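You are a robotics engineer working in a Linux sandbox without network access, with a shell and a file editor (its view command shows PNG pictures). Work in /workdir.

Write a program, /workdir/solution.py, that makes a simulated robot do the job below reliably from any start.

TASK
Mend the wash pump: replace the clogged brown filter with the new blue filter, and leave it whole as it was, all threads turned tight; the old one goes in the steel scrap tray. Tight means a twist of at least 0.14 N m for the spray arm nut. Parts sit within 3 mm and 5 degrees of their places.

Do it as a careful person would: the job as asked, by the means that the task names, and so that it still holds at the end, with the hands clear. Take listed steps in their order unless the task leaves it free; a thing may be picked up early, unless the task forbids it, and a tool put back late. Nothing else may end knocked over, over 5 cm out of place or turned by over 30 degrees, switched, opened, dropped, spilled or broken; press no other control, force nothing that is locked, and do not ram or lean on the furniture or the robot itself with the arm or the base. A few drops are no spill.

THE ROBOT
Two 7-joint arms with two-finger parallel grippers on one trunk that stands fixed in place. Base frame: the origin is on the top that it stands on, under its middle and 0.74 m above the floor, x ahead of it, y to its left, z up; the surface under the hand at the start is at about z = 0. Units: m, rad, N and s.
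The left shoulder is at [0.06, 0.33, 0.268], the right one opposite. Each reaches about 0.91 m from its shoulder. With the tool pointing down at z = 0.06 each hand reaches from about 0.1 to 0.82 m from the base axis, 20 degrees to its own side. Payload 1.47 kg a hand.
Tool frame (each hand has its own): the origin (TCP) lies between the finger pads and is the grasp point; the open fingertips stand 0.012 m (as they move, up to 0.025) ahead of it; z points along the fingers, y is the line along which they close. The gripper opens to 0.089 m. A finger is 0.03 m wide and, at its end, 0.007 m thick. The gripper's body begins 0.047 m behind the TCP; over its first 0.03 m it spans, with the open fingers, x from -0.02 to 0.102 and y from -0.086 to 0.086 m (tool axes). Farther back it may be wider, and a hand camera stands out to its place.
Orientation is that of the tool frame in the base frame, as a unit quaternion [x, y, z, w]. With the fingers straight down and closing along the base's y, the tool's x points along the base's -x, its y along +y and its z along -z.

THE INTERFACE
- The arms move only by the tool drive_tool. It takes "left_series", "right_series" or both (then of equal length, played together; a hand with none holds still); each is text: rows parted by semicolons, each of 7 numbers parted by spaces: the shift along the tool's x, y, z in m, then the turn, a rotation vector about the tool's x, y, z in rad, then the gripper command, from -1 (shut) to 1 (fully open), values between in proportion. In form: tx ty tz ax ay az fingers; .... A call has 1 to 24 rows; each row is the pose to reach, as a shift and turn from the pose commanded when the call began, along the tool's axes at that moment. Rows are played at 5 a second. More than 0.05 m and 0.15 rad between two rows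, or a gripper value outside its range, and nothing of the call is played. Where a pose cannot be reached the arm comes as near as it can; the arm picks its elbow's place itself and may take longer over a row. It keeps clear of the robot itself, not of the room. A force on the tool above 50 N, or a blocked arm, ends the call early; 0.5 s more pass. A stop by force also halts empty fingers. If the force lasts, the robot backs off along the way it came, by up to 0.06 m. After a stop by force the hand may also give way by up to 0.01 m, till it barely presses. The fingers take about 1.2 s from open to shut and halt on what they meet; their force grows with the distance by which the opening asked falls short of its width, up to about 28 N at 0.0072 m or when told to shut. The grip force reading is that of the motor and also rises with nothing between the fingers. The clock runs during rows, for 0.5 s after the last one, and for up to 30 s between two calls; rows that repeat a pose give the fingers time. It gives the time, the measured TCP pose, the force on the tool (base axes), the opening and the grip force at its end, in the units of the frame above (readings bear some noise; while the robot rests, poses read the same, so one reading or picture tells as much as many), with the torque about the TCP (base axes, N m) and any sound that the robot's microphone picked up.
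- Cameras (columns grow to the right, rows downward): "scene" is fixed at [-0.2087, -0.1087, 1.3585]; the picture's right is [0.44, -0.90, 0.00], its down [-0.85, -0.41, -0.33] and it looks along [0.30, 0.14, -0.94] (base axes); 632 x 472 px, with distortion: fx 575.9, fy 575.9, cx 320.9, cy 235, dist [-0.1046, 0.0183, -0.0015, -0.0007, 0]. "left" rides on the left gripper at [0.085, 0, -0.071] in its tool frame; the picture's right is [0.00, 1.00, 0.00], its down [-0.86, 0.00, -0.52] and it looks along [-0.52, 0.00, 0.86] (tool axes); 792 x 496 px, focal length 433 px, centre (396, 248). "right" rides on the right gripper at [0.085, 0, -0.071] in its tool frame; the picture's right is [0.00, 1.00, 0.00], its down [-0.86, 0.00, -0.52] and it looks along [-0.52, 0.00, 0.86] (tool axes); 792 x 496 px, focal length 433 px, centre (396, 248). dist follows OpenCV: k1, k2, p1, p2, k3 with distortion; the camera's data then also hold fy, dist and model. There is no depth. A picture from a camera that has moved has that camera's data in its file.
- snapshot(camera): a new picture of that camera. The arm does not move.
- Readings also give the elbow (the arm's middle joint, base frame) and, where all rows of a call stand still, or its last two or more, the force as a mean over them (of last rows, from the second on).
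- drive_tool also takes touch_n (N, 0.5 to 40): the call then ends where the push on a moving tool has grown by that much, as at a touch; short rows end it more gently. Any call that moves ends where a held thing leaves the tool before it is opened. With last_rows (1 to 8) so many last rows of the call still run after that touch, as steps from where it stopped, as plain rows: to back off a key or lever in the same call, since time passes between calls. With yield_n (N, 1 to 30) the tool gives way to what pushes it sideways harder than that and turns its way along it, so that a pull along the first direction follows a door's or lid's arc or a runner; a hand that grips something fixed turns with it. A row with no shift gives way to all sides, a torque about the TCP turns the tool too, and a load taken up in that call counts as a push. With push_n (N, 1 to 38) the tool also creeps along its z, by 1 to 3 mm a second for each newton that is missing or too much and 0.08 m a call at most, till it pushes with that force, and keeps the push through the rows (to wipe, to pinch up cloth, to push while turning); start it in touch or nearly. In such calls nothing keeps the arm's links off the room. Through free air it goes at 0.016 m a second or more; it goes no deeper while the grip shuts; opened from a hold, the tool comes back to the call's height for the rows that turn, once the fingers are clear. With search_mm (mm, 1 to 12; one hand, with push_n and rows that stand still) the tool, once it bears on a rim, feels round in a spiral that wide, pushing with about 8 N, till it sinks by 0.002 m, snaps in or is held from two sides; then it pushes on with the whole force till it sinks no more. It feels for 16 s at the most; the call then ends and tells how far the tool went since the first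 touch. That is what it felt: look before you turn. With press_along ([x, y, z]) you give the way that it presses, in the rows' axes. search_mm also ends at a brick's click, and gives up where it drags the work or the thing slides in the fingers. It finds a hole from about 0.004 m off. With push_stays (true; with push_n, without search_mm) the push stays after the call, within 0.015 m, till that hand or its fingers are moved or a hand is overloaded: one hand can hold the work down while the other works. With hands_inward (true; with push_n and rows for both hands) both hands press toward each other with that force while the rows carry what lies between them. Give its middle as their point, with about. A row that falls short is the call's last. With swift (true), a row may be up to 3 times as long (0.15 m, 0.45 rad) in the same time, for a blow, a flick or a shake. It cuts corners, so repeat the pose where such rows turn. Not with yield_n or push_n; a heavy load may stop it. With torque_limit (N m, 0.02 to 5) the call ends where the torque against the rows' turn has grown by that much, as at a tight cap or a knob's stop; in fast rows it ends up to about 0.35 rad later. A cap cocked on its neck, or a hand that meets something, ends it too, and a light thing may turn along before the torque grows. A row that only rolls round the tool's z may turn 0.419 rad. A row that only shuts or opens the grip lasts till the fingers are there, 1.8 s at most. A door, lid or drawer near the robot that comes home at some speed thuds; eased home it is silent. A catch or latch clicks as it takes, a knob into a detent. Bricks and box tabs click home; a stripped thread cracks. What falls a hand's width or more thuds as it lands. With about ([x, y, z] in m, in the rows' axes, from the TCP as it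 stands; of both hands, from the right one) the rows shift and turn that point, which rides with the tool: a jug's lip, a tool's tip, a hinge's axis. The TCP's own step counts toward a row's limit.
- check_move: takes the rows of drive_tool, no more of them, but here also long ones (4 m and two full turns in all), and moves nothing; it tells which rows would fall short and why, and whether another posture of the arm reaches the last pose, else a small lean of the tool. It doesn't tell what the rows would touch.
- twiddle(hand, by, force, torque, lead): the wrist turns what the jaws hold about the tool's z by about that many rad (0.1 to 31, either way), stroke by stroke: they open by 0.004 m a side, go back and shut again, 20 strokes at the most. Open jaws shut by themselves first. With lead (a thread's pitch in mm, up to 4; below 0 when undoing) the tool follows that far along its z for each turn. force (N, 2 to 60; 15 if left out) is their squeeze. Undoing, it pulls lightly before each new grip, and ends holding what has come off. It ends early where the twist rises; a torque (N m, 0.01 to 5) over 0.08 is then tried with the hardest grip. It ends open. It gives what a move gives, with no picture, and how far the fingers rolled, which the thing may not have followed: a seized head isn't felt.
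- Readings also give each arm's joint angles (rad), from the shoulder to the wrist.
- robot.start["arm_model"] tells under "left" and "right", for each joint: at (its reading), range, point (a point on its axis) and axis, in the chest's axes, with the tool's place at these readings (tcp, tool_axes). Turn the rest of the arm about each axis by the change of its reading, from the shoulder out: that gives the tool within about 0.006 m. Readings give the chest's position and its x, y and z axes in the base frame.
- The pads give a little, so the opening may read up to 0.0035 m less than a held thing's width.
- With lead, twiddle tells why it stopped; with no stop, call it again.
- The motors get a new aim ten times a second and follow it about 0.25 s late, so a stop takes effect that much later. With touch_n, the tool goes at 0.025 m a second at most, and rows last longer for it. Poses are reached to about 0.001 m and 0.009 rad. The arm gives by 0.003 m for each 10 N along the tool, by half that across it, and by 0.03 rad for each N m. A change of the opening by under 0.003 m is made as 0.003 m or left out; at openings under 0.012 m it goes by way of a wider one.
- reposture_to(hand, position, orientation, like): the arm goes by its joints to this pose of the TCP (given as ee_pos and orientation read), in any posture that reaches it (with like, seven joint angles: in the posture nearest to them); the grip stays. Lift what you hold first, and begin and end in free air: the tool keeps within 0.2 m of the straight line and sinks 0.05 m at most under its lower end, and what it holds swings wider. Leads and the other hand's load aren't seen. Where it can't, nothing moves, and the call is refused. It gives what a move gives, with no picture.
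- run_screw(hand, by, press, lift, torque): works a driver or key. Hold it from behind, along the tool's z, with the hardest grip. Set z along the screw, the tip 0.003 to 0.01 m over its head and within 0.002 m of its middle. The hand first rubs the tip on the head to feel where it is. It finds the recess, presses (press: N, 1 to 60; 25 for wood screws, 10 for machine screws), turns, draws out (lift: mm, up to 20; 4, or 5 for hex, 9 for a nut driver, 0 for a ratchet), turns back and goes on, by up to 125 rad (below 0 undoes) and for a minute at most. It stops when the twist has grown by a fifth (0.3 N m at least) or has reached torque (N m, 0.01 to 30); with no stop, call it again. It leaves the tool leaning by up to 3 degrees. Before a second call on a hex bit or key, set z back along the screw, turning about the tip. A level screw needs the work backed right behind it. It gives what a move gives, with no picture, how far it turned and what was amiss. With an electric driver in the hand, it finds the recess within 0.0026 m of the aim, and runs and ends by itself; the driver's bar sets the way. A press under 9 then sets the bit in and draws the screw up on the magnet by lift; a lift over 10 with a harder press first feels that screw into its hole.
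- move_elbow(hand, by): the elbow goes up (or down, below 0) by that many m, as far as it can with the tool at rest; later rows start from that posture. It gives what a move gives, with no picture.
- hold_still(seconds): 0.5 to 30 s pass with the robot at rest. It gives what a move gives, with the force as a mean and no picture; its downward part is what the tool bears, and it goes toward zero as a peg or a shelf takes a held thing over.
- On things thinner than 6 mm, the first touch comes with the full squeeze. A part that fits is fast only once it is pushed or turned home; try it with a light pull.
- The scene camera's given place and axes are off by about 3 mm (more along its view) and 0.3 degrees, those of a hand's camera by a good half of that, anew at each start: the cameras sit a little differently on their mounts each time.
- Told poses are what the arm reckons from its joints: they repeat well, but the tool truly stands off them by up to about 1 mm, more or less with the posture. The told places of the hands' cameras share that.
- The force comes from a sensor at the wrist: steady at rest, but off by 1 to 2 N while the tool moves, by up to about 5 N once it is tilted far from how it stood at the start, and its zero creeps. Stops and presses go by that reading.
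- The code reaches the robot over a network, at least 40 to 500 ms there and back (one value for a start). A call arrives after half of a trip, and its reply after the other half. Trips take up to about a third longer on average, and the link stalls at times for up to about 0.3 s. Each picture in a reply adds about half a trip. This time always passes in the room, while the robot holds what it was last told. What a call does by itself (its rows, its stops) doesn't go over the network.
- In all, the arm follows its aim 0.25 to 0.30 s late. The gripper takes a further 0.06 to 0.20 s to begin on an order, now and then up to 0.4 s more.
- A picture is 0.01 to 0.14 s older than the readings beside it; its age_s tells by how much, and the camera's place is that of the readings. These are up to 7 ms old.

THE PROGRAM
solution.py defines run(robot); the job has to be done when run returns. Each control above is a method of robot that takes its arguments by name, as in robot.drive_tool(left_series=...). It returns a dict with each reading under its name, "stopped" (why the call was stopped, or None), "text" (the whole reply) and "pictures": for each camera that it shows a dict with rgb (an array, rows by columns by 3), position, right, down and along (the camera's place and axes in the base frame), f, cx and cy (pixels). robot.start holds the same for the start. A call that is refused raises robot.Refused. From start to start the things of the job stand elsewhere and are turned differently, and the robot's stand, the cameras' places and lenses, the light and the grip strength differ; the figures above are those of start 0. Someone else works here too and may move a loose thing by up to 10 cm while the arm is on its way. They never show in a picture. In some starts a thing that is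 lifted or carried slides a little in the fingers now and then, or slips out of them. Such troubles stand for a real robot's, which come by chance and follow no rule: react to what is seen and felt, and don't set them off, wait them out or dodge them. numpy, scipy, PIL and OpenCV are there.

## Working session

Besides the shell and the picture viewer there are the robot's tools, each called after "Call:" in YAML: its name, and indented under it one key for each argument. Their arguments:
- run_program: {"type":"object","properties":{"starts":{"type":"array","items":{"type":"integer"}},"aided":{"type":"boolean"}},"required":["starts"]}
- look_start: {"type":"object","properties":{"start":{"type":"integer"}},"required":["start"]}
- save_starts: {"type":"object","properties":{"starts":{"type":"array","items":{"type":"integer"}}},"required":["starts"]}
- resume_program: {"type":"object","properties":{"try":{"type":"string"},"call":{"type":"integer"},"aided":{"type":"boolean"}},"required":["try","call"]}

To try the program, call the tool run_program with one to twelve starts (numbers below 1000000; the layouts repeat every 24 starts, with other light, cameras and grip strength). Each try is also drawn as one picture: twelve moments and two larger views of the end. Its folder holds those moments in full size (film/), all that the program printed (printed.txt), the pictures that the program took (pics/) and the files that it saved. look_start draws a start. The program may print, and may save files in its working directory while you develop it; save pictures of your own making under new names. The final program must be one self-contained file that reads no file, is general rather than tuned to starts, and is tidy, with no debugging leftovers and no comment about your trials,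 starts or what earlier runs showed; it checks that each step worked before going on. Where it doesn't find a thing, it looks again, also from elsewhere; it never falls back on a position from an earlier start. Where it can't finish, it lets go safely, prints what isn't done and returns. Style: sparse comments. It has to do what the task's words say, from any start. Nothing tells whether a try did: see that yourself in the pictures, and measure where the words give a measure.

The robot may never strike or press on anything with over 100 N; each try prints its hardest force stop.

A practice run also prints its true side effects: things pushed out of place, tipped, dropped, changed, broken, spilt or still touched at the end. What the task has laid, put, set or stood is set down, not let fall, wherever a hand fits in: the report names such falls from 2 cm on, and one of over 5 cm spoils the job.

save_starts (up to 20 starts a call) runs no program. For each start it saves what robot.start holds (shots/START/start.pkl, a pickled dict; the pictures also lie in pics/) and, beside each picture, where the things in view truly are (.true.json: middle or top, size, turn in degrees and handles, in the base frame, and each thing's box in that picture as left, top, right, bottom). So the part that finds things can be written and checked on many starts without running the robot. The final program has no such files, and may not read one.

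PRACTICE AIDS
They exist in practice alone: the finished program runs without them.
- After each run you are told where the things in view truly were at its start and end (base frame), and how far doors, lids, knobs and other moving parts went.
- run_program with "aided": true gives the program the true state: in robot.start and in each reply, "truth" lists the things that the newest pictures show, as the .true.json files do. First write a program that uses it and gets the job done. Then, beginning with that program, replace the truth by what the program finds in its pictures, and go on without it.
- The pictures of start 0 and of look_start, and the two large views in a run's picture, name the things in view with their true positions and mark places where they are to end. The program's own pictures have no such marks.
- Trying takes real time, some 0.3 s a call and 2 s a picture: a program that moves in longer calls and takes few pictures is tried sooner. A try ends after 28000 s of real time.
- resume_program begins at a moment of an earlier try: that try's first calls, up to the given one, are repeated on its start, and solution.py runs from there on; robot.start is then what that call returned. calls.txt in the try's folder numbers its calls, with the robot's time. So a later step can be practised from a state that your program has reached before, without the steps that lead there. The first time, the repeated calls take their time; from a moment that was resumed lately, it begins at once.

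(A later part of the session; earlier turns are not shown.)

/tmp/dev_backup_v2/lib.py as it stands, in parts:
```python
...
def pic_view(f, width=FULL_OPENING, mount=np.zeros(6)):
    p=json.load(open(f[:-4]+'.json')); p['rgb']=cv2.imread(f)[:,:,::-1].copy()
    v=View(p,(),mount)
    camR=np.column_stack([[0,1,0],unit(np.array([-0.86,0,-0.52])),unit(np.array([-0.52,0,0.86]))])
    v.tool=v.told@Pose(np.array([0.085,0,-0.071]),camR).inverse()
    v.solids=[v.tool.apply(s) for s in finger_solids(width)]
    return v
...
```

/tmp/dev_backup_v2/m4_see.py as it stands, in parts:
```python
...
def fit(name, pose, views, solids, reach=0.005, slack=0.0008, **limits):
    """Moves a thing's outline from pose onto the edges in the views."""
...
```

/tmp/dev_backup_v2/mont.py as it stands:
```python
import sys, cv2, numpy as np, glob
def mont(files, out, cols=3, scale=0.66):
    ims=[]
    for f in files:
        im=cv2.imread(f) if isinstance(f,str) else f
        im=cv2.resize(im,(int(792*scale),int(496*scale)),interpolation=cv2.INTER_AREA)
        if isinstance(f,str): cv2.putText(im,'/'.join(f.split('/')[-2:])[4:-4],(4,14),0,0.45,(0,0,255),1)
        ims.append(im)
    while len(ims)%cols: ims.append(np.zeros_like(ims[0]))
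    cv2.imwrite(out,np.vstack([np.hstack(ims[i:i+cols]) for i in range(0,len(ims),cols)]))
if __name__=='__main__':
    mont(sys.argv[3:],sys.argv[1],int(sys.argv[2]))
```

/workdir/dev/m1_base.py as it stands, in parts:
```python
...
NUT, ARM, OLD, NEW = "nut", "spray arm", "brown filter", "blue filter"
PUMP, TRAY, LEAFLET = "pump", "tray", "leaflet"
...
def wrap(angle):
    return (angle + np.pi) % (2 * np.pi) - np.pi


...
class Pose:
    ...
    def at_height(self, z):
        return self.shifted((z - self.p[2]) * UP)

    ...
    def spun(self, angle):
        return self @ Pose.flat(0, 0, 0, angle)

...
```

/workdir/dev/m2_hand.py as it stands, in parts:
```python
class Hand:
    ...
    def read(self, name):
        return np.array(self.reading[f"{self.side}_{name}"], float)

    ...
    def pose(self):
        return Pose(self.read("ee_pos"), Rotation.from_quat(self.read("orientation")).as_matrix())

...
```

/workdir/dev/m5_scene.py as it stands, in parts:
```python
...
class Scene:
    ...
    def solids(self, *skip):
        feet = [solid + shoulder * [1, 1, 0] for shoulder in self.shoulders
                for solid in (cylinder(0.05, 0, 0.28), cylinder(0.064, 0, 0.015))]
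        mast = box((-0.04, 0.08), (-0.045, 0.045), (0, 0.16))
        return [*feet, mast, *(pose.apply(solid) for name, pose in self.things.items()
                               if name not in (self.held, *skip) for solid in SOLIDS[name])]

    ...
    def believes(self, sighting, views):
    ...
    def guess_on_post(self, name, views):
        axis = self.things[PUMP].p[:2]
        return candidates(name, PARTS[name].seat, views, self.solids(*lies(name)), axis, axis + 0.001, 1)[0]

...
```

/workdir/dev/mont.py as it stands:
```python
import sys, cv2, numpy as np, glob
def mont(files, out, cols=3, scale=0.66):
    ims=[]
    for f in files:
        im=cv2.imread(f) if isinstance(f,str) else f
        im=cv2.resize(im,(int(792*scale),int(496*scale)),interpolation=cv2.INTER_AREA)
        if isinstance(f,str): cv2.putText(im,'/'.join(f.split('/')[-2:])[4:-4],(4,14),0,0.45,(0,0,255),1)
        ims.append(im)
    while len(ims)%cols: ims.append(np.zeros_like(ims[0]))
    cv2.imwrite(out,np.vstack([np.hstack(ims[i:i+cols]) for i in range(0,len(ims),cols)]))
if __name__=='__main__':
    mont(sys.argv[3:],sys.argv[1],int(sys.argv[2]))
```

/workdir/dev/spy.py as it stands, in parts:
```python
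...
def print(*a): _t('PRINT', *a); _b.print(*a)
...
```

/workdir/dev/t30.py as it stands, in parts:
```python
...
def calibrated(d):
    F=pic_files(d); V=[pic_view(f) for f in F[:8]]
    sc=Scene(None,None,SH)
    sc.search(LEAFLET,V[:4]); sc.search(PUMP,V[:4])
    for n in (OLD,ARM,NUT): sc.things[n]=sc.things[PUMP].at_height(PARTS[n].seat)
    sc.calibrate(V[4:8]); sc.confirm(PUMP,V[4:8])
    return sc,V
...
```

Call:
run_program:
  starts: [5014,5015,5016,5017,5018,5019,5020,5021,5022,5023,5024,5025]

```text
start 5014: the program ran to its end; ended at 1124 s after 563 calls; force stops 0; side effects: none; picture: runs/042_start5014/film.png
truly, at the start (base frame, m): blue filter middle [0.181, 0.473, 0.015], turned -147.0 degrees; white spray arm middle [0.17, 0.15, 0.087], turned -90.0 degrees; spray arm nut middle [0.17, 0.15, 0.11], turned -90.0 degrees; clogged brown filter middle [0.17, 0.15, 0.061], turned -90.0 degrees; pump scrap top [0.2, -0.16, 0.004], turned -90.0 degrees; leaflet middle [0.436, 0.254, 0.133], turned -77.0 degrees; wash pump middle [0.17, 0.141, 0.057], turned -90.0 degrees; steel scrap tray middle [0.2, -0.16, 0.011], turned -90.0 degrees
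truly, at the end (base frame, m): blue filter middle [0.171, 0.15, 0.061], turned 105.0 degrees; white spray arm middle [0.169, 0.15, 0.087], turned -90.0 degrees; spray arm nut middle [0.17, 0.15, 0.11], turned -86.0 degrees; clogged brown filter middle [0.201, -0.162, 0.019], turned -109.0 degrees; pump scrap top [0.2, -0.16, 0.004], turned -90.0 degrees; wash pump middle [0.17, 0.141, 0.057], turned -90.0 degrees; leaflet middle [0.436, 0.254, 0.133], turned -77.0 degrees; steel scrap tray middle [0.2, -0.16, 0.011], turned -90.0 degrees
Trying again: the spray arm slipped out of the fingers.
Trying again: the spray arm slipped out of the fingers.
The pump has its new filter, the nut is tight and the old filter is in the tray.

start 5015: the program ran to its end; ended at 522 s after 307 calls; force stops 0; side effects: none; picture: runs/042_start5015/film.png
truly, at the start (base frame, m): blue filter middle [0.295, 0.428, 0.015], turned -53.0 degrees; white spray arm middle [0.17, 0.15, 0.087], turned -90.0 degrees; spray arm nut middle [0.17, 0.15, 0.11], turned -90.0 degrees; clogged brown filter middle [0.17, 0.15, 0.061], turned -90.0 degrees; pump scrap top [0.2, -0.16, 0.004], turned -90.0 degrees; leaflet middle [0.523, 0.196, 0.133], turned -96.0 degrees; wash pump middle [0.17, 0.141, 0.057], turned -90.0 degrees; steel scrap tray middle [0.2, -0.16, 0.011], turned -90.0 degrees
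truly, at the end (base frame, m): blue filter middle [0.17, 0.15, 0.061], turned -134.0 degrees; white spray arm middle [0.169, 0.15, 0.087], turned -90.0 degrees; spray arm nut middle [0.17, 0.15, 0.11], turned -57.0 degrees; clogged brown filter middle [0.2, -0.161, 0.019], turned -105.0 degrees; pump scrap top [0.2, -0.16, 0.004], turned -90.0 degrees; wash pump middle [0.17, 0.142, 0.057], turned -90.0 degrees; leaflet middle [0.523, 0.196, 0.133], turned -96.0 degrees; steel scrap tray middle [0.2, -0.16, 0.011], turned -90.0 degrees
The pump has its new filter, the nut is tight and the old filter is in the tray.

start 5016: the program ran to its end; ended at 545 s after 349 calls; force stops 0; side effects: none; picture: runs/042_start5016/film.png
truly, at the start (base frame, m): blue filter middle [0.314, 0.475, 0.015], turned 3.0 degrees; white spray arm middle [0.17, 0.15, 0.087], turned -90.0 degrees; spray arm nut middle [0.17, 0.15, 0.11], turned -90.0 degrees; clogged brown filter middle [0.17, 0.15, 0.061], turned -90.0 degrees; pump scrap top [0.2, -0.16, 0.004], turned -90.0 degrees; leaflet middle [0.488, 0.162, 0.133], turned -91.0 degrees; wash pump middle [0.17, 0.141, 0.057], turned -90.0 degrees
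truly, at the end (base frame, m): blue filter middle [0.17, 0.15, 0.061], turned -86.0 degrees; white spray arm middle [0.17, 0.149, 0.087], turned -78.0 degrees; spray arm nut middle [0.17, 0.15, 0.11], turned -84.0 degrees; clogged brown filter middle [0.201, -0.161, 0.019], turned -106.0 degrees; pump scrap top [0.2, -0.16, 0.004], turned -90.0 degrees; wash pump middle [0.17, 0.141, 0.057], turned -90.0 degrees; leaflet middle [0.488, 0.162, 0.133], turned -91.0 degrees; steel scrap tray middle [0.2, -0.16, 0.011], turned -90.0 degrees
Trying again: the spray arm slipped out of the fingers.
The pump has its new filter, the nut is tight and the old filter is in the tray.

start 5017: the program ran to its end; ended at 582 s after 321 calls; force stops 0; side effects: none; picture: runs/042_start5017/film.png
truly, at the start (base frame, m): blue filter middle [0.143, 0.475, 0.015], turned 95.0 degrees; white spray arm middle [0.17, 0.15, 0.087], turned -90.0 degrees; spray arm nut middle [0.17, 0.15, 0.11], turned -90.0 degrees; clogged brown filter middle [0.17, 0.15, 0.061], turned -90.0 degrees; pump scrap top [0.2, -0.16, 0.004], turned -90.0 degrees; leaflet middle [0.475, 0.137, 0.133], turned -90.0 degrees; wash pump middle [0.17, 0.141, 0.057], turned -90.0 degrees; steel scrap tray middle [0.2, -0.16, 0.011], turned -90.0 degrees
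truly, at the end (base frame, m): blue filter middle [0.17, 0.149, 0.061], turned -22.0 degrees; white spray arm middle [0.17, 0.149, 0.087], turned -90.0 degrees; spray arm nut middle [0.17, 0.15, 0.11], turned -85.0 degrees; clogged brown filter middle [0.2, -0.161, 0.019], turned -105.0 degrees; pump scrap top [0.2, -0.16, 0.004], turned -90.0 degrees; wash pump middle [0.17, 0.141, 0.057], turned -90.0 degrees; leaflet middle [0.475, 0.137, 0.133], turned -90.0 degrees; steel scrap tray middle [0.2, -0.16, 0.011], turned -90.0 degrees
The pump has its new filter, the nut is tight and the old filter is in the tray.

start 5018: the program ran to its end; ended at 519 s after 331 calls; force stops 0; side effects: none; picture: runs/042_start5018/film.png
truly, at the start (base frame, m): blue filter middle [0.324, 0.421, 0.015], turned 3.0 degrees; white spray arm middle [0.17, 0.15, 0.087], turned -90.0 degrees; spray arm nut middle [0.17, 0.15, 0.11], turned -90.0 degrees; clogged brown filter middle [0.17, 0.15, 0.061], turned -90.0 degrees; pump scrap top [0.2, -0.16, 0.004], turned -90.0 degrees; leaflet middle [0.497, 0.098, 0.133], turned -100.0 degrees; wash pump middle [0.17, 0.141, 0.057], turned -90.0 degrees; steel scrap tray middle [0.2, -0.16, 0.011], turned -90.0 degrees
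truly, at the end (base frame, m): blue filter middle [0.171, 0.15, 0.061], turned -74.0 degrees; white spray arm middle [0.17, 0.15, 0.087], turned -90.0 degrees; spray arm nut middle [0.17, 0.15, 0.11], turned -82.0 degrees; clogged brown filter middle [0.2, -0.162, 0.019], turned -106.0 degrees; pump scrap top [0.2, -0.16, 0.004], turned -90.0 degrees; wash pump middle [0.17, 0.142, 0.057], turned -90.0 degrees; leaflet middle [0.497, 0.098, 0.133], turned -100.0 degrees; steel scrap tray middle [0.2, -0.16, 0.011], turned -90.0 degrees
The pump has its new filter, the nut is tight and the old filter is in the tray.

start 5019: the program ran to its end; ended at 639 s after 384 calls; force stops 0; side effects: none; picture: runs/042_start5019/film.png
truly, at the start (base frame, m): blue filter middle [0.218, 0.409, 0.015], turned 82.0 degrees; white spray arm middle [0.17, 0.15, 0.087], turned -90.0 degrees; spray arm nut middle [0.17, 0.15, 0.11], turned -90.0 degrees; clogged brown filter middle [0.17, 0.15, 0.061], turned -90.0 degrees; pump scrap top [0.2, -0.16, 0.004], turned -90.0 degrees; leaflet middle [0.464, 0.213, 0.133], turned -86.0 degrees; wash pump middle [0.17, 0.141, 0.057], turned -90.0 degrees; steel scrap tray middle [0.2, -0.16, 0.011], turned -90.0 degrees
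truly, at the end (base frame, m): blue filter middle [0.17, 0.15, 0.061], turned -3.0 degrees; white spray arm middle [0.171, 0.15, 0.087], turned -90.0 degrees; spray arm nut middle [0.17, 0.15, 0.11], turned -79.0 degrees; clogged brown filter middle [0.201, -0.162, 0.019], turned -106.0 degrees; pump scrap top [0.2, -0.16, 0.004], turned -90.0 degrees; wash pump middle [0.17, 0.142, 0.057], turned -90.0 degrees; leaflet middle [0.464, 0.213, 0.133], turned -86.0 degrees; steel scrap tray middle [0.2, -0.16, 0.011], turned -90.0 degrees
Trying again: the spray arm slipped out of the fingers.
The pump has its new filter, the nut is tight and the old filter is in the tray.

start 5020: the program ran to its end; ended at 487 s after 346 calls; force stops 0; side effects: none; picture: runs/042_start5020/film.png
truly, at the start (base frame, m): blue filter middle [0.151, 0.542, 0.015], turned 107.0 degrees; white spray arm middle [0.17, 0.15, 0.087], turned -90.0 degrees; spray arm nut middle [0.17, 0.15, 0.11], turned -90.0 degrees; clogged brown filter middle [0.17, 0.15, 0.061], turned -90.0 degrees; pump scrap top [0.2, -0.16, 0.004], turned -90.0 degrees; leaflet middle [0.475, 0.251, 0.133], turned -73.0 degrees; wash pump middle [0.17, 0.141, 0.057], turned -90.0 degrees; steel scrap tray middle [0.2, -0.16, 0.011], turned -90.0 degrees
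truly, at the end (base frame, m): blue filter middle [0.171, 0.15, 0.061], turned -13.0 degrees; white spray arm middle [0.17, 0.149, 0.087], turned -90.0 degrees; spray arm nut middle [0.17, 0.15, 0.11], turned -69.0 degrees; clogged brown filter middle [0.201, -0.161, 0.019], turned -106.0 degrees; pump scrap top [0.2, -0.16, 0.004], turned -90.0 degrees; wash pump middle [0.17, 0.142, 0.057], turned -90.0 degrees; leaflet middle [0.475, 0.251, 0.133], turned -73.0 degrees; steel scrap tray middle [0.2, -0.16, 0.011], turned -90.0 degrees
Trying again: the blue filter slipped out of the fingers.
The pump has its new filter, the nut is tight and the old filter is in the tray.

start 5021: the program ran to its end; ended at 455 s after 312 calls; force stops 0; side effects: none; picture: runs/042_start5021/film.png
truly, at the start (base frame, m): blue filter middle [0.226, 0.411, 0.015], turned -23.0 degrees; white spray arm middle [0.17, 0.15, 0.087], turned -90.0 degrees; spray arm nut middle [0.17, 0.15, 0.11], turned -90.0 degrees; clogged brown filter middle [0.17, 0.15, 0.061], turned -90.0 degrees; pump scrap top [0.2, -0.16, 0.004], turned -90.0 degrees; leaflet middle [0.517, 0.105, 0.133], turned -85.0 degrees
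truly, at the end (base frame, m): blue filter middle [0.171, 0.151, 0.061], turned -108.0 degrees; white spray arm middle [0.17, 0.15, 0.087], turned -90.0 degrees; spray arm nut middle [0.17, 0.151, 0.11], turned -64.0 degrees; clogged brown filter middle [0.2, -0.161, 0.019], turned -111.0 degrees; pump scrap top [0.2, -0.16, 0.004], turned -90.0 degrees; wash pump middle [0.17, 0.143, 0.057], turned -90.0 degrees; leaflet middle [0.517, 0.105, 0.133], turned -85.0 degrees; steel scrap tray middle [0.2, -0.16, 0.011], turned -90.0 degrees
The pump has its new filter, the nut is tight and the old filter is in the tray.

start 5022: the program ran to its end; ended at 478 s after 321 calls; force stops 0; side effects: none; picture: runs/042_start5022/film.png
truly, at the start (base frame, m): blue filter middle [0.231, 0.382, 0.015], turned -83.0 degrees; white spray arm middle [0.17, 0.15, 0.087], turned -90.0 degrees; spray arm nut middle [0.17, 0.15, 0.11], turned -90.0 degrees; clogged brown filter middle [0.17, 0.15, 0.061], turned -90.0 degrees; pump scrap top [0.2, -0.16, 0.004], turned -90.0 degrees; leaflet middle [0.475, 0.122, 0.133], turned -102.0 degrees; wash pump middle [0.17, 0.141, 0.057], turned -90.0 degrees; steel scrap tray middle [0.2, -0.16, 0.011], turned -90.0 degrees
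truly, at the end (base frame, m): blue filter middle [0.171, 0.149, 0.061], turned -158.0 degrees; white spray arm middle [0.17, 0.149, 0.087], turned -90.0 degrees; spray arm nut middle [0.17, 0.15, 0.11], turned -77.0 degrees; clogged brown filter middle [0.201, -0.162, 0.019], turned -105.0 degrees; pump scrap top [0.2, -0.16, 0.004], turned -90.0 degrees; wash pump middle [0.17, 0.141, 0.057], turned -90.0 degrees; leaflet middle [0.475, 0.122, 0.133], turned -102.0 degrees; steel scrap tray middle [0.2, -0.16, 0.011], turned -90.0 degrees
The pump has its new filter, the nut is tight and the old filter is in the tray.

start 5023: the program ran to its end; ended at 458 s after 338 calls; force stops 0; side effects: none; picture: runs/042_start5023/film.png
truly, at the start (base frame, m): blue filter middle [0.279, 0.452, 0.015], turned 147.0 degrees; white spray arm middle [0.17, 0.15, 0.087], turned -90.0 degrees; spray arm nut middle [0.17, 0.15, 0.11], turned -90.0 degrees; clogged brown filter middle [0.17, 0.15, 0.061], turned -90.0 degrees; pump scrap top [0.2, -0.16, 0.004], turned -90.0 degrees; leaflet middle [0.512, 0.044, 0.133], turned -101.0 degrees; wash pump middle [0.17, 0.141, 0.057], turned -90.0 degrees
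truly, at the end (base frame, m): blue filter middle [0.17, 0.149, 0.061], turned 59.0 degrees; white spray arm middle [0.169, 0.15, 0.087], turned -90.0 degrees; spray arm nut middle [0.17, 0.15, 0.11], turned -86.0 degrees; clogged brown filter middle [0.2, -0.161, 0.019], turned -106.0 degrees; pump scrap top [0.2, -0.16, 0.004], turned -90.0 degrees; wash pump middle [0.17, 0.142, 0.057], turned -90.0 degrees; leaflet middle [0.512, 0.044, 0.133], turned -101.0 degrees; steel scrap tray middle [0.2, -0.16, 0.011], turned -90.0 degrees
The pump has its new filter, the nut is tight and the old filter is in the tray.

start 5024: the program ran to its end; ended at 465 s after 343 calls; force stops 0; side effects: none; picture: runs/042_start5024/film.png
truly, at the start (base frame, m): blue filter middle [0.213, 0.396, 0.015], turned 138.0 degrees; white spray arm middle [0.17, 0.15, 0.087], turned -90.0 degrees; spray arm nut middle [0.17, 0.15, 0.11], turned -90.0 degrees; clogged brown filter middle [0.17, 0.15, 0.061], turned -90.0 degrees; leaflet middle [0.474, 0.016, 0.133], turned -84.0 degrees
truly, at the end (base frame, m): blue filter middle [0.17, 0.15, 0.061], turned 55.0 degrees; white spray arm middle [0.17, 0.149, 0.087], turned -90.0 degrees; spray arm nut middle [0.17, 0.15, 0.11], turned -86.0 degrees; clogged brown filter middle [0.201, -0.16, 0.019], turned -106.0 degrees; wash pump middle [0.17, 0.142, 0.057], turned -90.0 degrees; leaflet middle [0.474, 0.016, 0.133], turned -84.0 degrees; steel scrap tray middle [0.2, -0.16, 0.011], turned -90.0 degrees
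The pump has its new filter, the nut is tight and the old filter is in the tray.

start 5025: the program ran to its end; ended at 658 s after 374 calls; force stops 0; side effects: none; picture: runs/042_start5025/film.png
truly, at the start (base frame, m): blue filter middle [0.178, 0.498, 0.015], turned -57.0 degrees; white spray arm middle [0.17, 0.15, 0.087], turned -90.0 degrees; spray arm nut middle [0.17, 0.15, 0.11], turned -90.0 degrees; clogged brown filter middle [0.17, 0.15, 0.061], turned -90.0 degrees; pump scrap top [0.2, -0.16, 0.004], turned -90.0 degrees; leaflet middle [0.47, 0.153, 0.133], turned -80.0 degrees; wash pump middle [0.17, 0.141, 0.057], turned -90.0 degrees; steel scrap tray middle [0.2, -0.16, 0.011], turned -90.0 degrees
truly, at the end (base frame, m): blue filter middle [0.17, 0.15, 0.061], turned -172.0 degrees; white spray arm middle [0.17, 0.149, 0.087], turned -90.0 degrees; spray arm nut middle [0.17, 0.15, 0.11], turned 101.0 degrees; clogged brown filter middle [0.201, -0.161, 0.019], turned -105.0 degrees; pump scrap top [0.2, -0.16, 0.004], turned -90.0 degrees; wash pump middle [0.17, 0.141, 0.057], turned -90.0 degrees; leaflet middle [0.47, 0.153, 0.133], turned -80.0 degrees; steel scrap tray middle [0.2, -0.16, 0.011], turned -90.0 degrees
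The pump has its new filter, the nut is tight and the old filter is in the tray.
```

```bash
cd /workdir/runs/042_start5016; ls pics | grep left.png | tr '\n' ' '; echo; awk '{print substr($0,1,150)}' calls.txt | sed -n 195,275p | tr '\n' ';'; cat /workdir/dev/lib.py /workdir/dev/t30.py /workdir/dev/mkres.py /workdir/dev/spy.py
```

```text
000_left.png 007_left.png 010_left.png 014_left.png 017_left.png 021_left.png 025_left.png 029_left.png 033_left.png 037_left.png 041_left.png 044_left.png 051_left.png 063_left.png 071_left.png 080_left.png 090_left.png 100_left.png 108_left.png 116_left.png 123_left.png 131_left.png 135_left.png 140_left.png 144_left.png 147_left.png 149_left.png 158_left.png 162_left.png 165_left.png 169_left.png 172_left.png 176_left.png 178_left.png 181_left.png 185_left.png 189_left.png 195_left.png 198_left.png 200_left.png 202_left.png 206_left.png 209_left.png 217_left.png 222_left.png 225_left.png 227_left.png 230_left.png 234_left.png 242_left.png 247_left.png 252_left.png 256_left.png 259_left.png 264_left.png 270_left.png 274_left.png 277_left.png 279_left.png 282_left.png 285_left.png 288_left.png 298_left.png 306_left.png 315_left.png 320_left.png 328_left.png 335_left.png 343_left.png 352_left.png 357_left.png 386_left.png 390_left.png 393_left.png 
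195 325.8 s snapshot;196 326.2 s check_move;197 330.8 s drive_tool;198 331.0 s snapshot;199 332.1 s drive_tool;200 333.1 s drive_tool;201 334.1 s drive_tool;202 335.0 s drive_tool;203 339.5 s drive_tool;204 340.9 s drive_tool;205 342.2 s drive_tool;206 342.4 s snapshot;207 342.9 s check_move;208 349.0 s drive_tool;209 350.0 s drive_tool;210 350.2 s snapshot;211 351.5 s drive_tool;212 352.4 s drive_tool;213 353.4 s drive_tool;214 354.3 s drive_tool;215 354.5 s snapshot;216 355.6 s drive_tool;217 356.6 s drive_tool;218 359.1 s drive_tool;219 359.3 s snapshot;220 361.0 s drive_tool;221 363.2 s drive_tool;222 363.4 s snapshot;223 363.9 s check_move;224 369.5 s drive_tool;225 370.6 s drive_tool;226 370.8 s snapshot;227 372.2 s drive_tool;228 373.1 s drive_tool;229 374.1 s drive_tool;230 375.1 s drive_tool;231 377.4 s drive_tool;232 377.6 s snapshot;233 379.9 s drive_tool;234 381.2 s drive_tool;235 382.6 s drive_tool;236 382.8 s snapshot;237 383.2 s check_move;238 386.5 s drive_tool;239 386.7 s snapshot;240 388.0 s drive_tool;241 388.2 s snapshot;242 391.1 s drive_tool;243 391.3 s snapshot;244 393.0 s drive_tool;245 395.2 s drive_tool;246 395.4 s snapshot;247 395.8 s check_move;248 399.1 s drive_tool;249 399.3 s snapshot;250 400.5 s drive_tool;251 401.4 s drive_tool;252 402.4 s drive_tool;253 403.4 s drive_tool;254 405.1 s drive_tool;255 407.1 s drive_tool;256 408.9 s drive_tool;257 411.8 s drive_tool;258 412.0 s snapshot;259 413.1 s drive_tool;260 414.1 s drive_tool;261 415.0 s drive_tool;262 416.6 s drive_tool;263 419.5 s drive_tool;264 420.9 s drive_tool;265 423.8 s drive_tool;266 424.0 s snapshot;267 425.1 s drive_tool;268 426.1 s drive_tool;269 427.0 s drive_tool;270 428.6 s drive_tool;271 431.5 s drive_tool;272 432.9 s drive_tool;273 436.0 s drive_tool;274 436.2 s snapshot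;275 437.9 s drive_tool;exec(open('t0.py').read()); exec(open('drops.py').read()); exec(open('m5_scene.py').read())
import sys
SH=[np.array([.06,.33,.268]),np.array([.06,-.33,.268])]
def pic_view(f, width=FULL_OPENING, mount=np.zeros(6)):
    p=json.load(open(f[:-4]+'.json')); p['rgb']=cv2.imread(f)[:,:,::-1].copy()
    v=View(p,(),mount)
    camR=np.column_stack([[0,1,0],unit(np.array([-0.86,0,-0.52])),unit(np.array([-0.52,0,0.86]))])
    v.tool=v.told@Pose(np.array([0.085,0,-0.071]),camR).inverse()
    v.solids=[v.tool.apply(s) for s in finger_solids(width)]
    return v
def pic_files(d): return sorted(glob.glob(d+'/pics/*_left.png'))[1:]
def pic_views(d, count=None): return [pic_view(f) for f in pic_files(d)[:count]]
exec(open('lib.py').read()); from mont import mont
np.set_printoptions(precision=1)
def calibrated(d):
    F=pic_files(d); V=[pic_view(f) for f in F[:8]]
    sc=Scene(None,None,SH)
    sc.search(LEAFLET,V[:4]); sc.search(PUMP,V[:4])
    for n in (OLD,ARM,NUT): sc.things[n]=sc.things[PUMP].at_height(PARTS[n].seat)
    sc.calibrate(V[4:8]); sc.confirm(PUMP,V[4:8])
    return sc,V
if __name__=='__main__':
    d='../runs/036_start148'; sc,V=calibrated(d)
    print('mount',sc.mount*1000,'pump',sc.things[PUMP].p*1000)
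    pump=sc.things[PUMP]; ims=[]
    for k in (261,303,349,393,434,479,522):
        f=f'{d}/pics/{k}_left.png'; v=pic_view(f,0.058,sc.mount)
        sc.things.clear(); sc.things[PUMP]=pump; sc.things[NEW]=pump.at_height(0.046)
        a=fit(PUMP,pump,[v],sc.solids(PUMP)); b=fit(NEW,sc.things[NEW],[v],sc.solids(NEW),rise=0.004); c=fit(NEW,sc.things[NEW],[v],sc.solids(NEW))
        print(k,'pump',a.pose.p*1000,'%.2f'%a.support,sc.believes(a,[v]),'| new',b.pose.p*1000,'%.2f'%b.support,sc.believes(b,[v]),'| level',c.pose.p*1000,'%.2f'%c.support)
        if k in (261,303):
            im=cv2.imread(f)
            for n,s in ((PUMP,a),(NEW,b)): overlay(None,v,n,s.pose,sc.solids(n),im)
            ims.append(im)
    mont(ims+[f'{d}/pics/{k}_left.png' for k in ('029','221')],'/tmp/o.png',2,1.0)
import json,sys
d,n=sys.argv[1],int(sys.argv[2]); body=sys.argv[3]
e=json.load(open(f'/workdir/runs/{d}/log.json'))[n]
open('res.py','w').write(f'''

def run(robot):
    np.set_printoptions(suppress=True, precision=4)
    spy = _Spy(robot); spy.start = dict(robot.start); spy.start.setdefault('arm_model', {{s: {{'point': [[0.06, y, 0.0]]}} for s, y in (('left', .33), ('right', -.33))}})
    job = Job(spy)
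    job.things.update({{n: Pose(np.array(p), np.array(R)) for n, (p, R) in {e['believed']!r}.items()}})
    job.scene.mount = np.array({e['mount']!r}); job.arm_yaw = 0.0
    try:
        job.hand.set_opening(FULL_OPENING); job.rise_to(0.3)
        {body}
    except Trouble as t:
        print('STOPPED', t)
    job.withdraw()
''')


# ---- development logging only ----
import json as _json, builtins as _b, time as _time, traceback as _tb, inspect as _insp
_NAMES = {'spray arm nut': NUT, 'white spray arm': ARM, 'clogged brown filter': OLD, 'blue filter': NEW, 'wash pump': PUMP, 'steel scrap tray': TRAY, 'leaflet': LEAFLET}
_S = dict(clock=0, truth={}, centre={}, log=[], n=0, job=None)
def _t(*a): open('trace.txt', 'a').write('%4d %6.1f ' % (_S['n'], _S['clock']) + ' '.join(str(x) for x in a) + '\n')
def print(*a): _t('PRINT', *a); _b.print(*a)
def _where():
    return '>'.join(f.function for f in _insp.stack(0)[::-1] if f.function in vars(Job) and f.function not in ('transfer', 'move', 'feel_to'))
class _Spy:
    def __init__(s, r): s.r = r; s.start = r.start; s.Refused = r.Refused
    def __getattr__(s, k):
        def call(**kw):
            _S['n'] += 1
            r = getattr(s.r, k)(**kw)
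            if 'left_ee_pos' in r:
                _S['clock'] = r['clock']
                open('calls2.txt', 'a').write(f"{_S['n']} {k} {_where()} t={r['clock']} {r['left_ee_pos']} q={r['left_joint angles']} F={r['left_ft_force']} T={r['left_wrist_torque']} w={r['left_gripper_width']} {'R %s %s %s %s' % (r['right_ee_pos'], r['right_joint angles'], r['right_ft_force'], r['right_gripper_width']) if 'right_series' in kw else ''} {(r['stopped'] or '')[:90]} {[l for l in r['text'].split(chr(10)) if 'sound' in l or 'heard' in l]}\n")
            elif k == 'check_move' and 'fall short' in r['text']: _t('check_move', r['text'][:200].replace('\n', ' '))
            if k == 'snapshot':
                j = _S['job']; pic = r['pictures'][kw['camera']]; name = 'd%03d_%s' % (len(_S['log']), _where().replace('>', '-'))
                for t in r.get('truth', []):
                    n = _NAMES.get(t['name'])
                    if n:
                        p = Pose.flat(t['centre'][0], t['centre'][1], t['foot_top_z'][0], np.radians(t['yaw']))
                        _S['centre'][n] = np.array(t['centre']); _S['truth'][n] = (p @ Pose.flat(-0.009, 0, 0) if n == PUMP else p, t['tilt'])
                cv2.imwrite(name + '.jpg', pic['rgb'][:, :, ::-1], [1, 97])
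                _S['log'].append(dict(name=name, cam='left', held=j.scene.held, truth=r.get('truth', []), tcp=j.hand.pose.p.tolist(), R=j.hand.pose.R.tolist(), width=j.hand.width, mount=j.scene.mount.tolist(),
                                      believed={n: [p.p.tolist(), p.R.tolist()] for n, p in j.things.items()}, pic={a: np.asarray(v).tolist() for a, v in pic.items() if a != 'rgb'}))
                _json.dump(_S['log'], open('log.json', 'w'))
                _t('look', name)
            return r
        return call
def _err(n, p):
    m = ARM if n == TOPPLED else n
    if m not in _S['truth']: return p.p.round(4)
    q, tilt = _S['truth'][m]
    if tilt > 3 and n in PARTS: q = Pose(_S['centre'][m] - p.R[:, 2] * PARTS[n].height / 2, q.R)
    return f'{p.p.round(4)} err {((p.p - q.p) * 1000).round(1)} yaw {np.degrees(wrap(2 * (p.yaw - q.yaw))) / 2 * (n not in (NUT, OLD, NEW)):.1f} tilt {np.degrees(p.tilt):.1f}/{tilt}'
def _wrap(cls, name, after):
    f = getattr(cls, name)
    def g(self, *a, **k):
        r = f(self, *a, **k); after(self, r, *a, **k); return r
    setattr(cls, name, g)
_wrap(Scene, 'believes', lambda s, r, si, v: _S.get('quiet') or _t('   ', 'yes' if r else 'NO ', si.name, 'sup %.2f seen %.2f doubt %.2f' % (si.support, si.seen, si.doubt * 1000), _err(si.name, si.pose)))
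_wrap(Scene, 'measure_grip', lambda s, r, v: _t('    grip', s.held, (s.in_hand.p * 1000).round(1), _err(s.held, s.hand.pose @ s.in_hand)))
_wrap(Scene, 'calibrate', lambda s, r, v: _t('mount', (s.mount * 1000).round(1)))
_wrap(Job, 'lower', lambda s, r, p, *a: _t('lower', s.scene.held, round(r * 1000, 1), s.hand.read('ft_force')))
_wrap(Job, 'parking_place', lambda s, r, n: _t('parking', n, r.p, round(np.degrees(r.yaw))))
_wrap(Job, 'turn_nut', lambda s, r, *a, **k: _t('turn', round(a[0], 2), s.things[NUT].p[2].round(4), s.hand.read('ft_force'), s.hand.read('wrist_torque'), (r or '')[:70]))
_wrap(Job, 'draw_tight', lambda s, r: _t('tight', r, s.hand.read('wrist_torque')))
_wrap(Hand, 'feel_for_hole', lambda s, r, mm: print('hole search', mm))
_wrap(Hand, 'reposture', lambda s, r, *a, **k: _t('reposture', s.side, s.read('joint angles'), s.reading['stopped']))
_wrap(Job, 'find_again', lambda s, r, n: print('found again', s.scene.lie(n), _err(s.scene.lie(n), s.things[s.scene.lie(n)]), 'up' if s.scene.arm_upright else 'DOWN'))
_sus = Scene.suspects
def _suspects(s, *a):
    _S['quiet'] = True; t0 = _time.time(); r = _sus(s, *a); _S['quiet'] = False
    _t('suspects %.0fs' % (_time.time() - t0), *['\n          %s %.2f %.1f %s' % (x.name, x.support, x.seen, _err(x.name, x.pose)) for x in r]); return r
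Scene.suspects = _suspects
_wrap(Scene, 'shows_nozzles', lambda s, r, v: _t('nozzles', r))
_wrap(Job, 'plan_grasp', lambda s, r, n: _t('grasp', n, r.tool.p, 'tilt %.2f' % (np.pi - r.tool.tilt), r.opening))
_wrap(Job, 'turn_over', lambda s, r: print('turned over'))
_wrap(Job, 'meeting_place', lambda s, r: _t('meet', r[0].p))
_wrap(Job, '__init__', lambda s, r, robot: _S.update(job=s))
_run = run
def run(robot):
    np.set_printoptions(suppress=True, precision=4)
    _run(_Spy(robot))
```

```bash
cd /workdir/dev; d=../runs/042_start5016/pics; f=""; for k in 247 252 256 259 264 270 274 277 279 282 285 288 298 306 315 352 390 393; do f="$f $d/${k}_left.png"; done; python mont.py /tmp/me.png 3 $f
```

```text
(no output)
```

View /tmp/me.png

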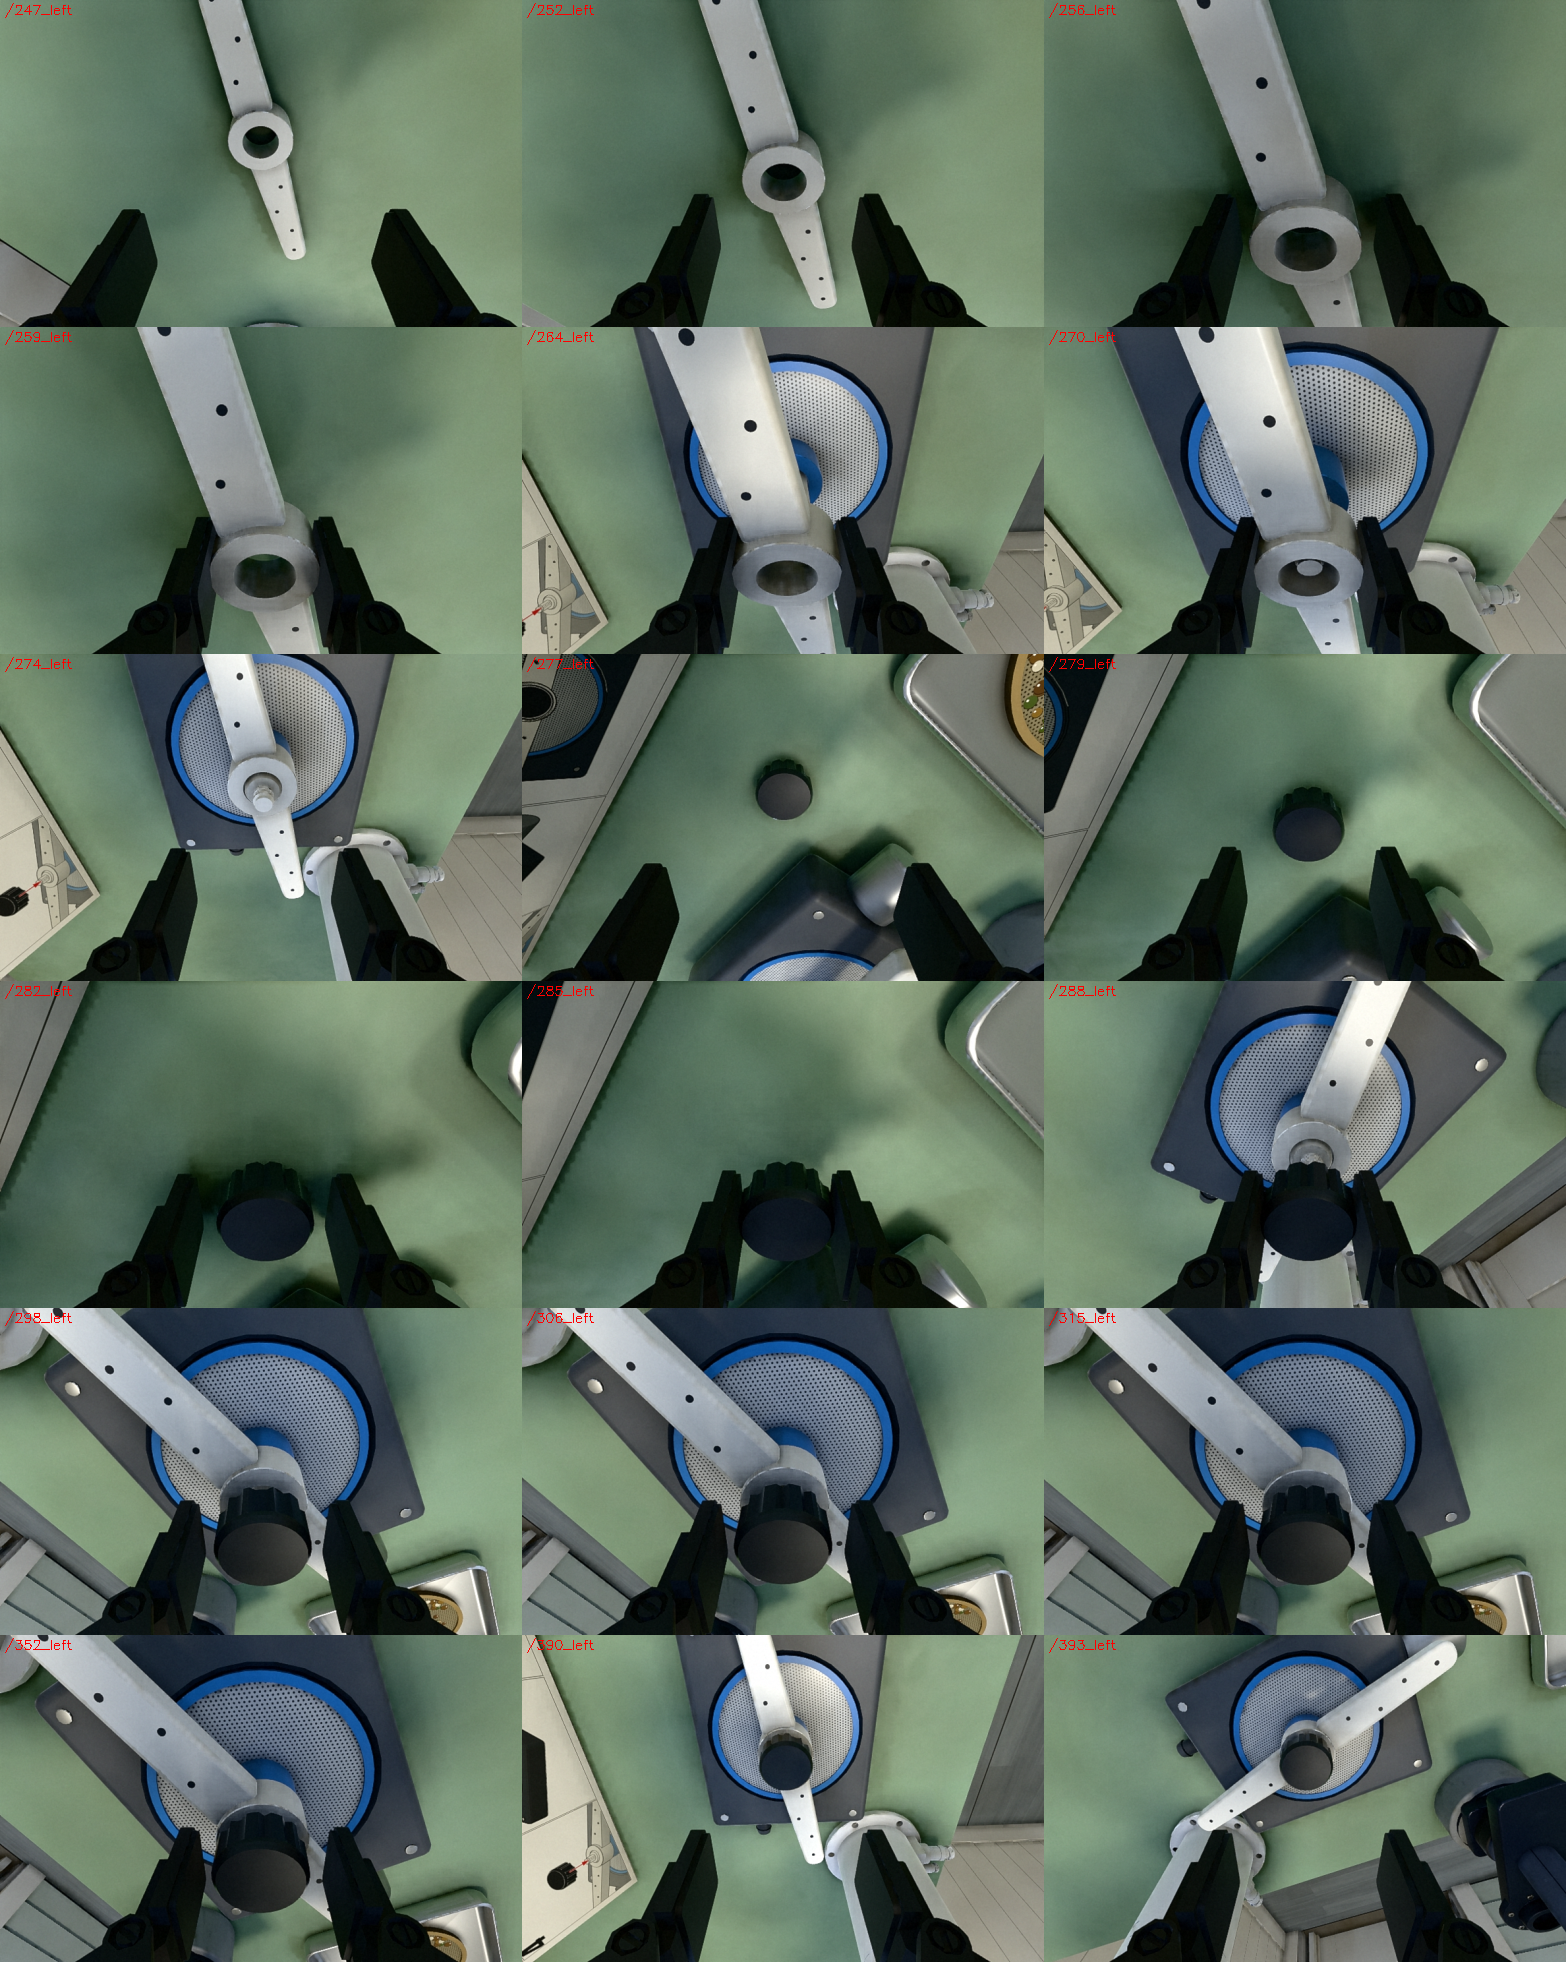

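```bash
cd /workdir/dev; cat t0.py | head -20; d=../runs/042_start5016/pics; f=""; for k in 144 147 149 158 162 165 169 172 176 178 181 185 189 195 198; do f="$f $d/${k}_left.png"; done; python mont.py /tmp/me.png 3 $f
cat > t32.py <<'E'
__name__='x'
exec(open('t30.py').read())
import time
d='../runs/042_start5016'; sc,V=calibrated(d)
pump=sc.things[PUMP]; sc.things[NEW]=sc.things.pop(OLD)
for ks,w,nut in (((274,),0.06,False),((390,393),0.06,True)):
    if not nut: n=sc.things.pop(NUT)
    else: sc.things[NUT]=n
    vs=[pic_view(f'{d}/pics/{k}_left.png',w,sc.mount) for k in ks]
    for spin in (0,0.1,0.2):
        s=fit(ARM,pump.at_height(0.076).spun(spin),vs,sc.solids(ARM))
        print(ks,spin,'yaw %.1f'%np.degrees(s.pose.yaw-pump.yaw),'sup %.2f seen %.2f'%(s.support,s.seen),sc.believes(s,vs))
    t=time.time(); g=sc.guess_on_post(ARM,vs); print('guess %.1f'%np.degrees(wrap(2*(g.yaw-pump.yaw))/2),time.time()-t)
E
python t32.py
```

```text
exec(open('/workdir/dev/data.py').read())
for m in ('m3_plan','m4_see'): exec(open(f'/workdir/dev/{m}.py').read())
import time
np.set_printoptions(suppress=True, precision=1, linewidth=200)
ROBOT=[cylinder(0.05,0,0.28)+[0.06,y,0] for y in (.33,-.33)]+[cylinder(0.064,0,0.015)+[0.06,y,0] for y in (.33,-.33)]+[box((-.04,.08),(-.045,.045),(0,.16))]
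def view_of(e, mount=np.zeros(6), held=True):
    s=[e['tool'].apply(p) for p in finger_solids(e['width'])]
    if e['held'] and held: s+=[e['things'][e['held']].apply(p) for p in SOLIDS[e['held']]]
    return View(picture(e), s, mount)
def solids_of(things, skip):
    return ROBOT+[things[n].apply(p) for n in things if n not in skip for p in SOLIDS[n]]
def overlay(e, v, name, pose, solids, im=None, reach=0.002):
    if im is None:
        im=picture(e)['rgb'][:,:,::-1].copy()
        m=v.clear(solids,pose.p[2]+EDGES[name][0].points[0,2]); cs,_=cv2.findContours(m.astype(np.uint8),cv2.RETR_LIST,cv2.CHAIN_APPROX_SIMPLE); cv2.drawContours(im,cs,-1,(255,255,0),1)
    f=v.match(EDGES[name],pose,solids,reach); r=v.misfit(f,pose)
    for row,u,rr in zip(f,v.project(pose.apply(f[:,:3])),r):
        cv2.circle(im,tuple(int(a) for a in u.round()),1,(0,255,0) if row[7]>.5 and abs(rr)<2 else (0,0,255),-1)
    return im
(274,) 0 yaw -2.3 sup 0.60 seen 0.80 True
(274,) 0.1 yaw 12.5 sup 0.92 seen 0.81 True
(274,) 0.2 yaw 12.5 sup 0.92 seen 0.81 True
guess 10.2 0.041562557220458984
(390, 393) 0 yaw -2.2 sup 0.17 seen 1.02 False
(390, 393) 0.1 yaw 12.4 sup 0.60 seen 1.06 True
(390, 393) 0.2 yaw 12.4 sup 0.60 seen 1.05 True
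guess 10.2 0.04840564727783203
```

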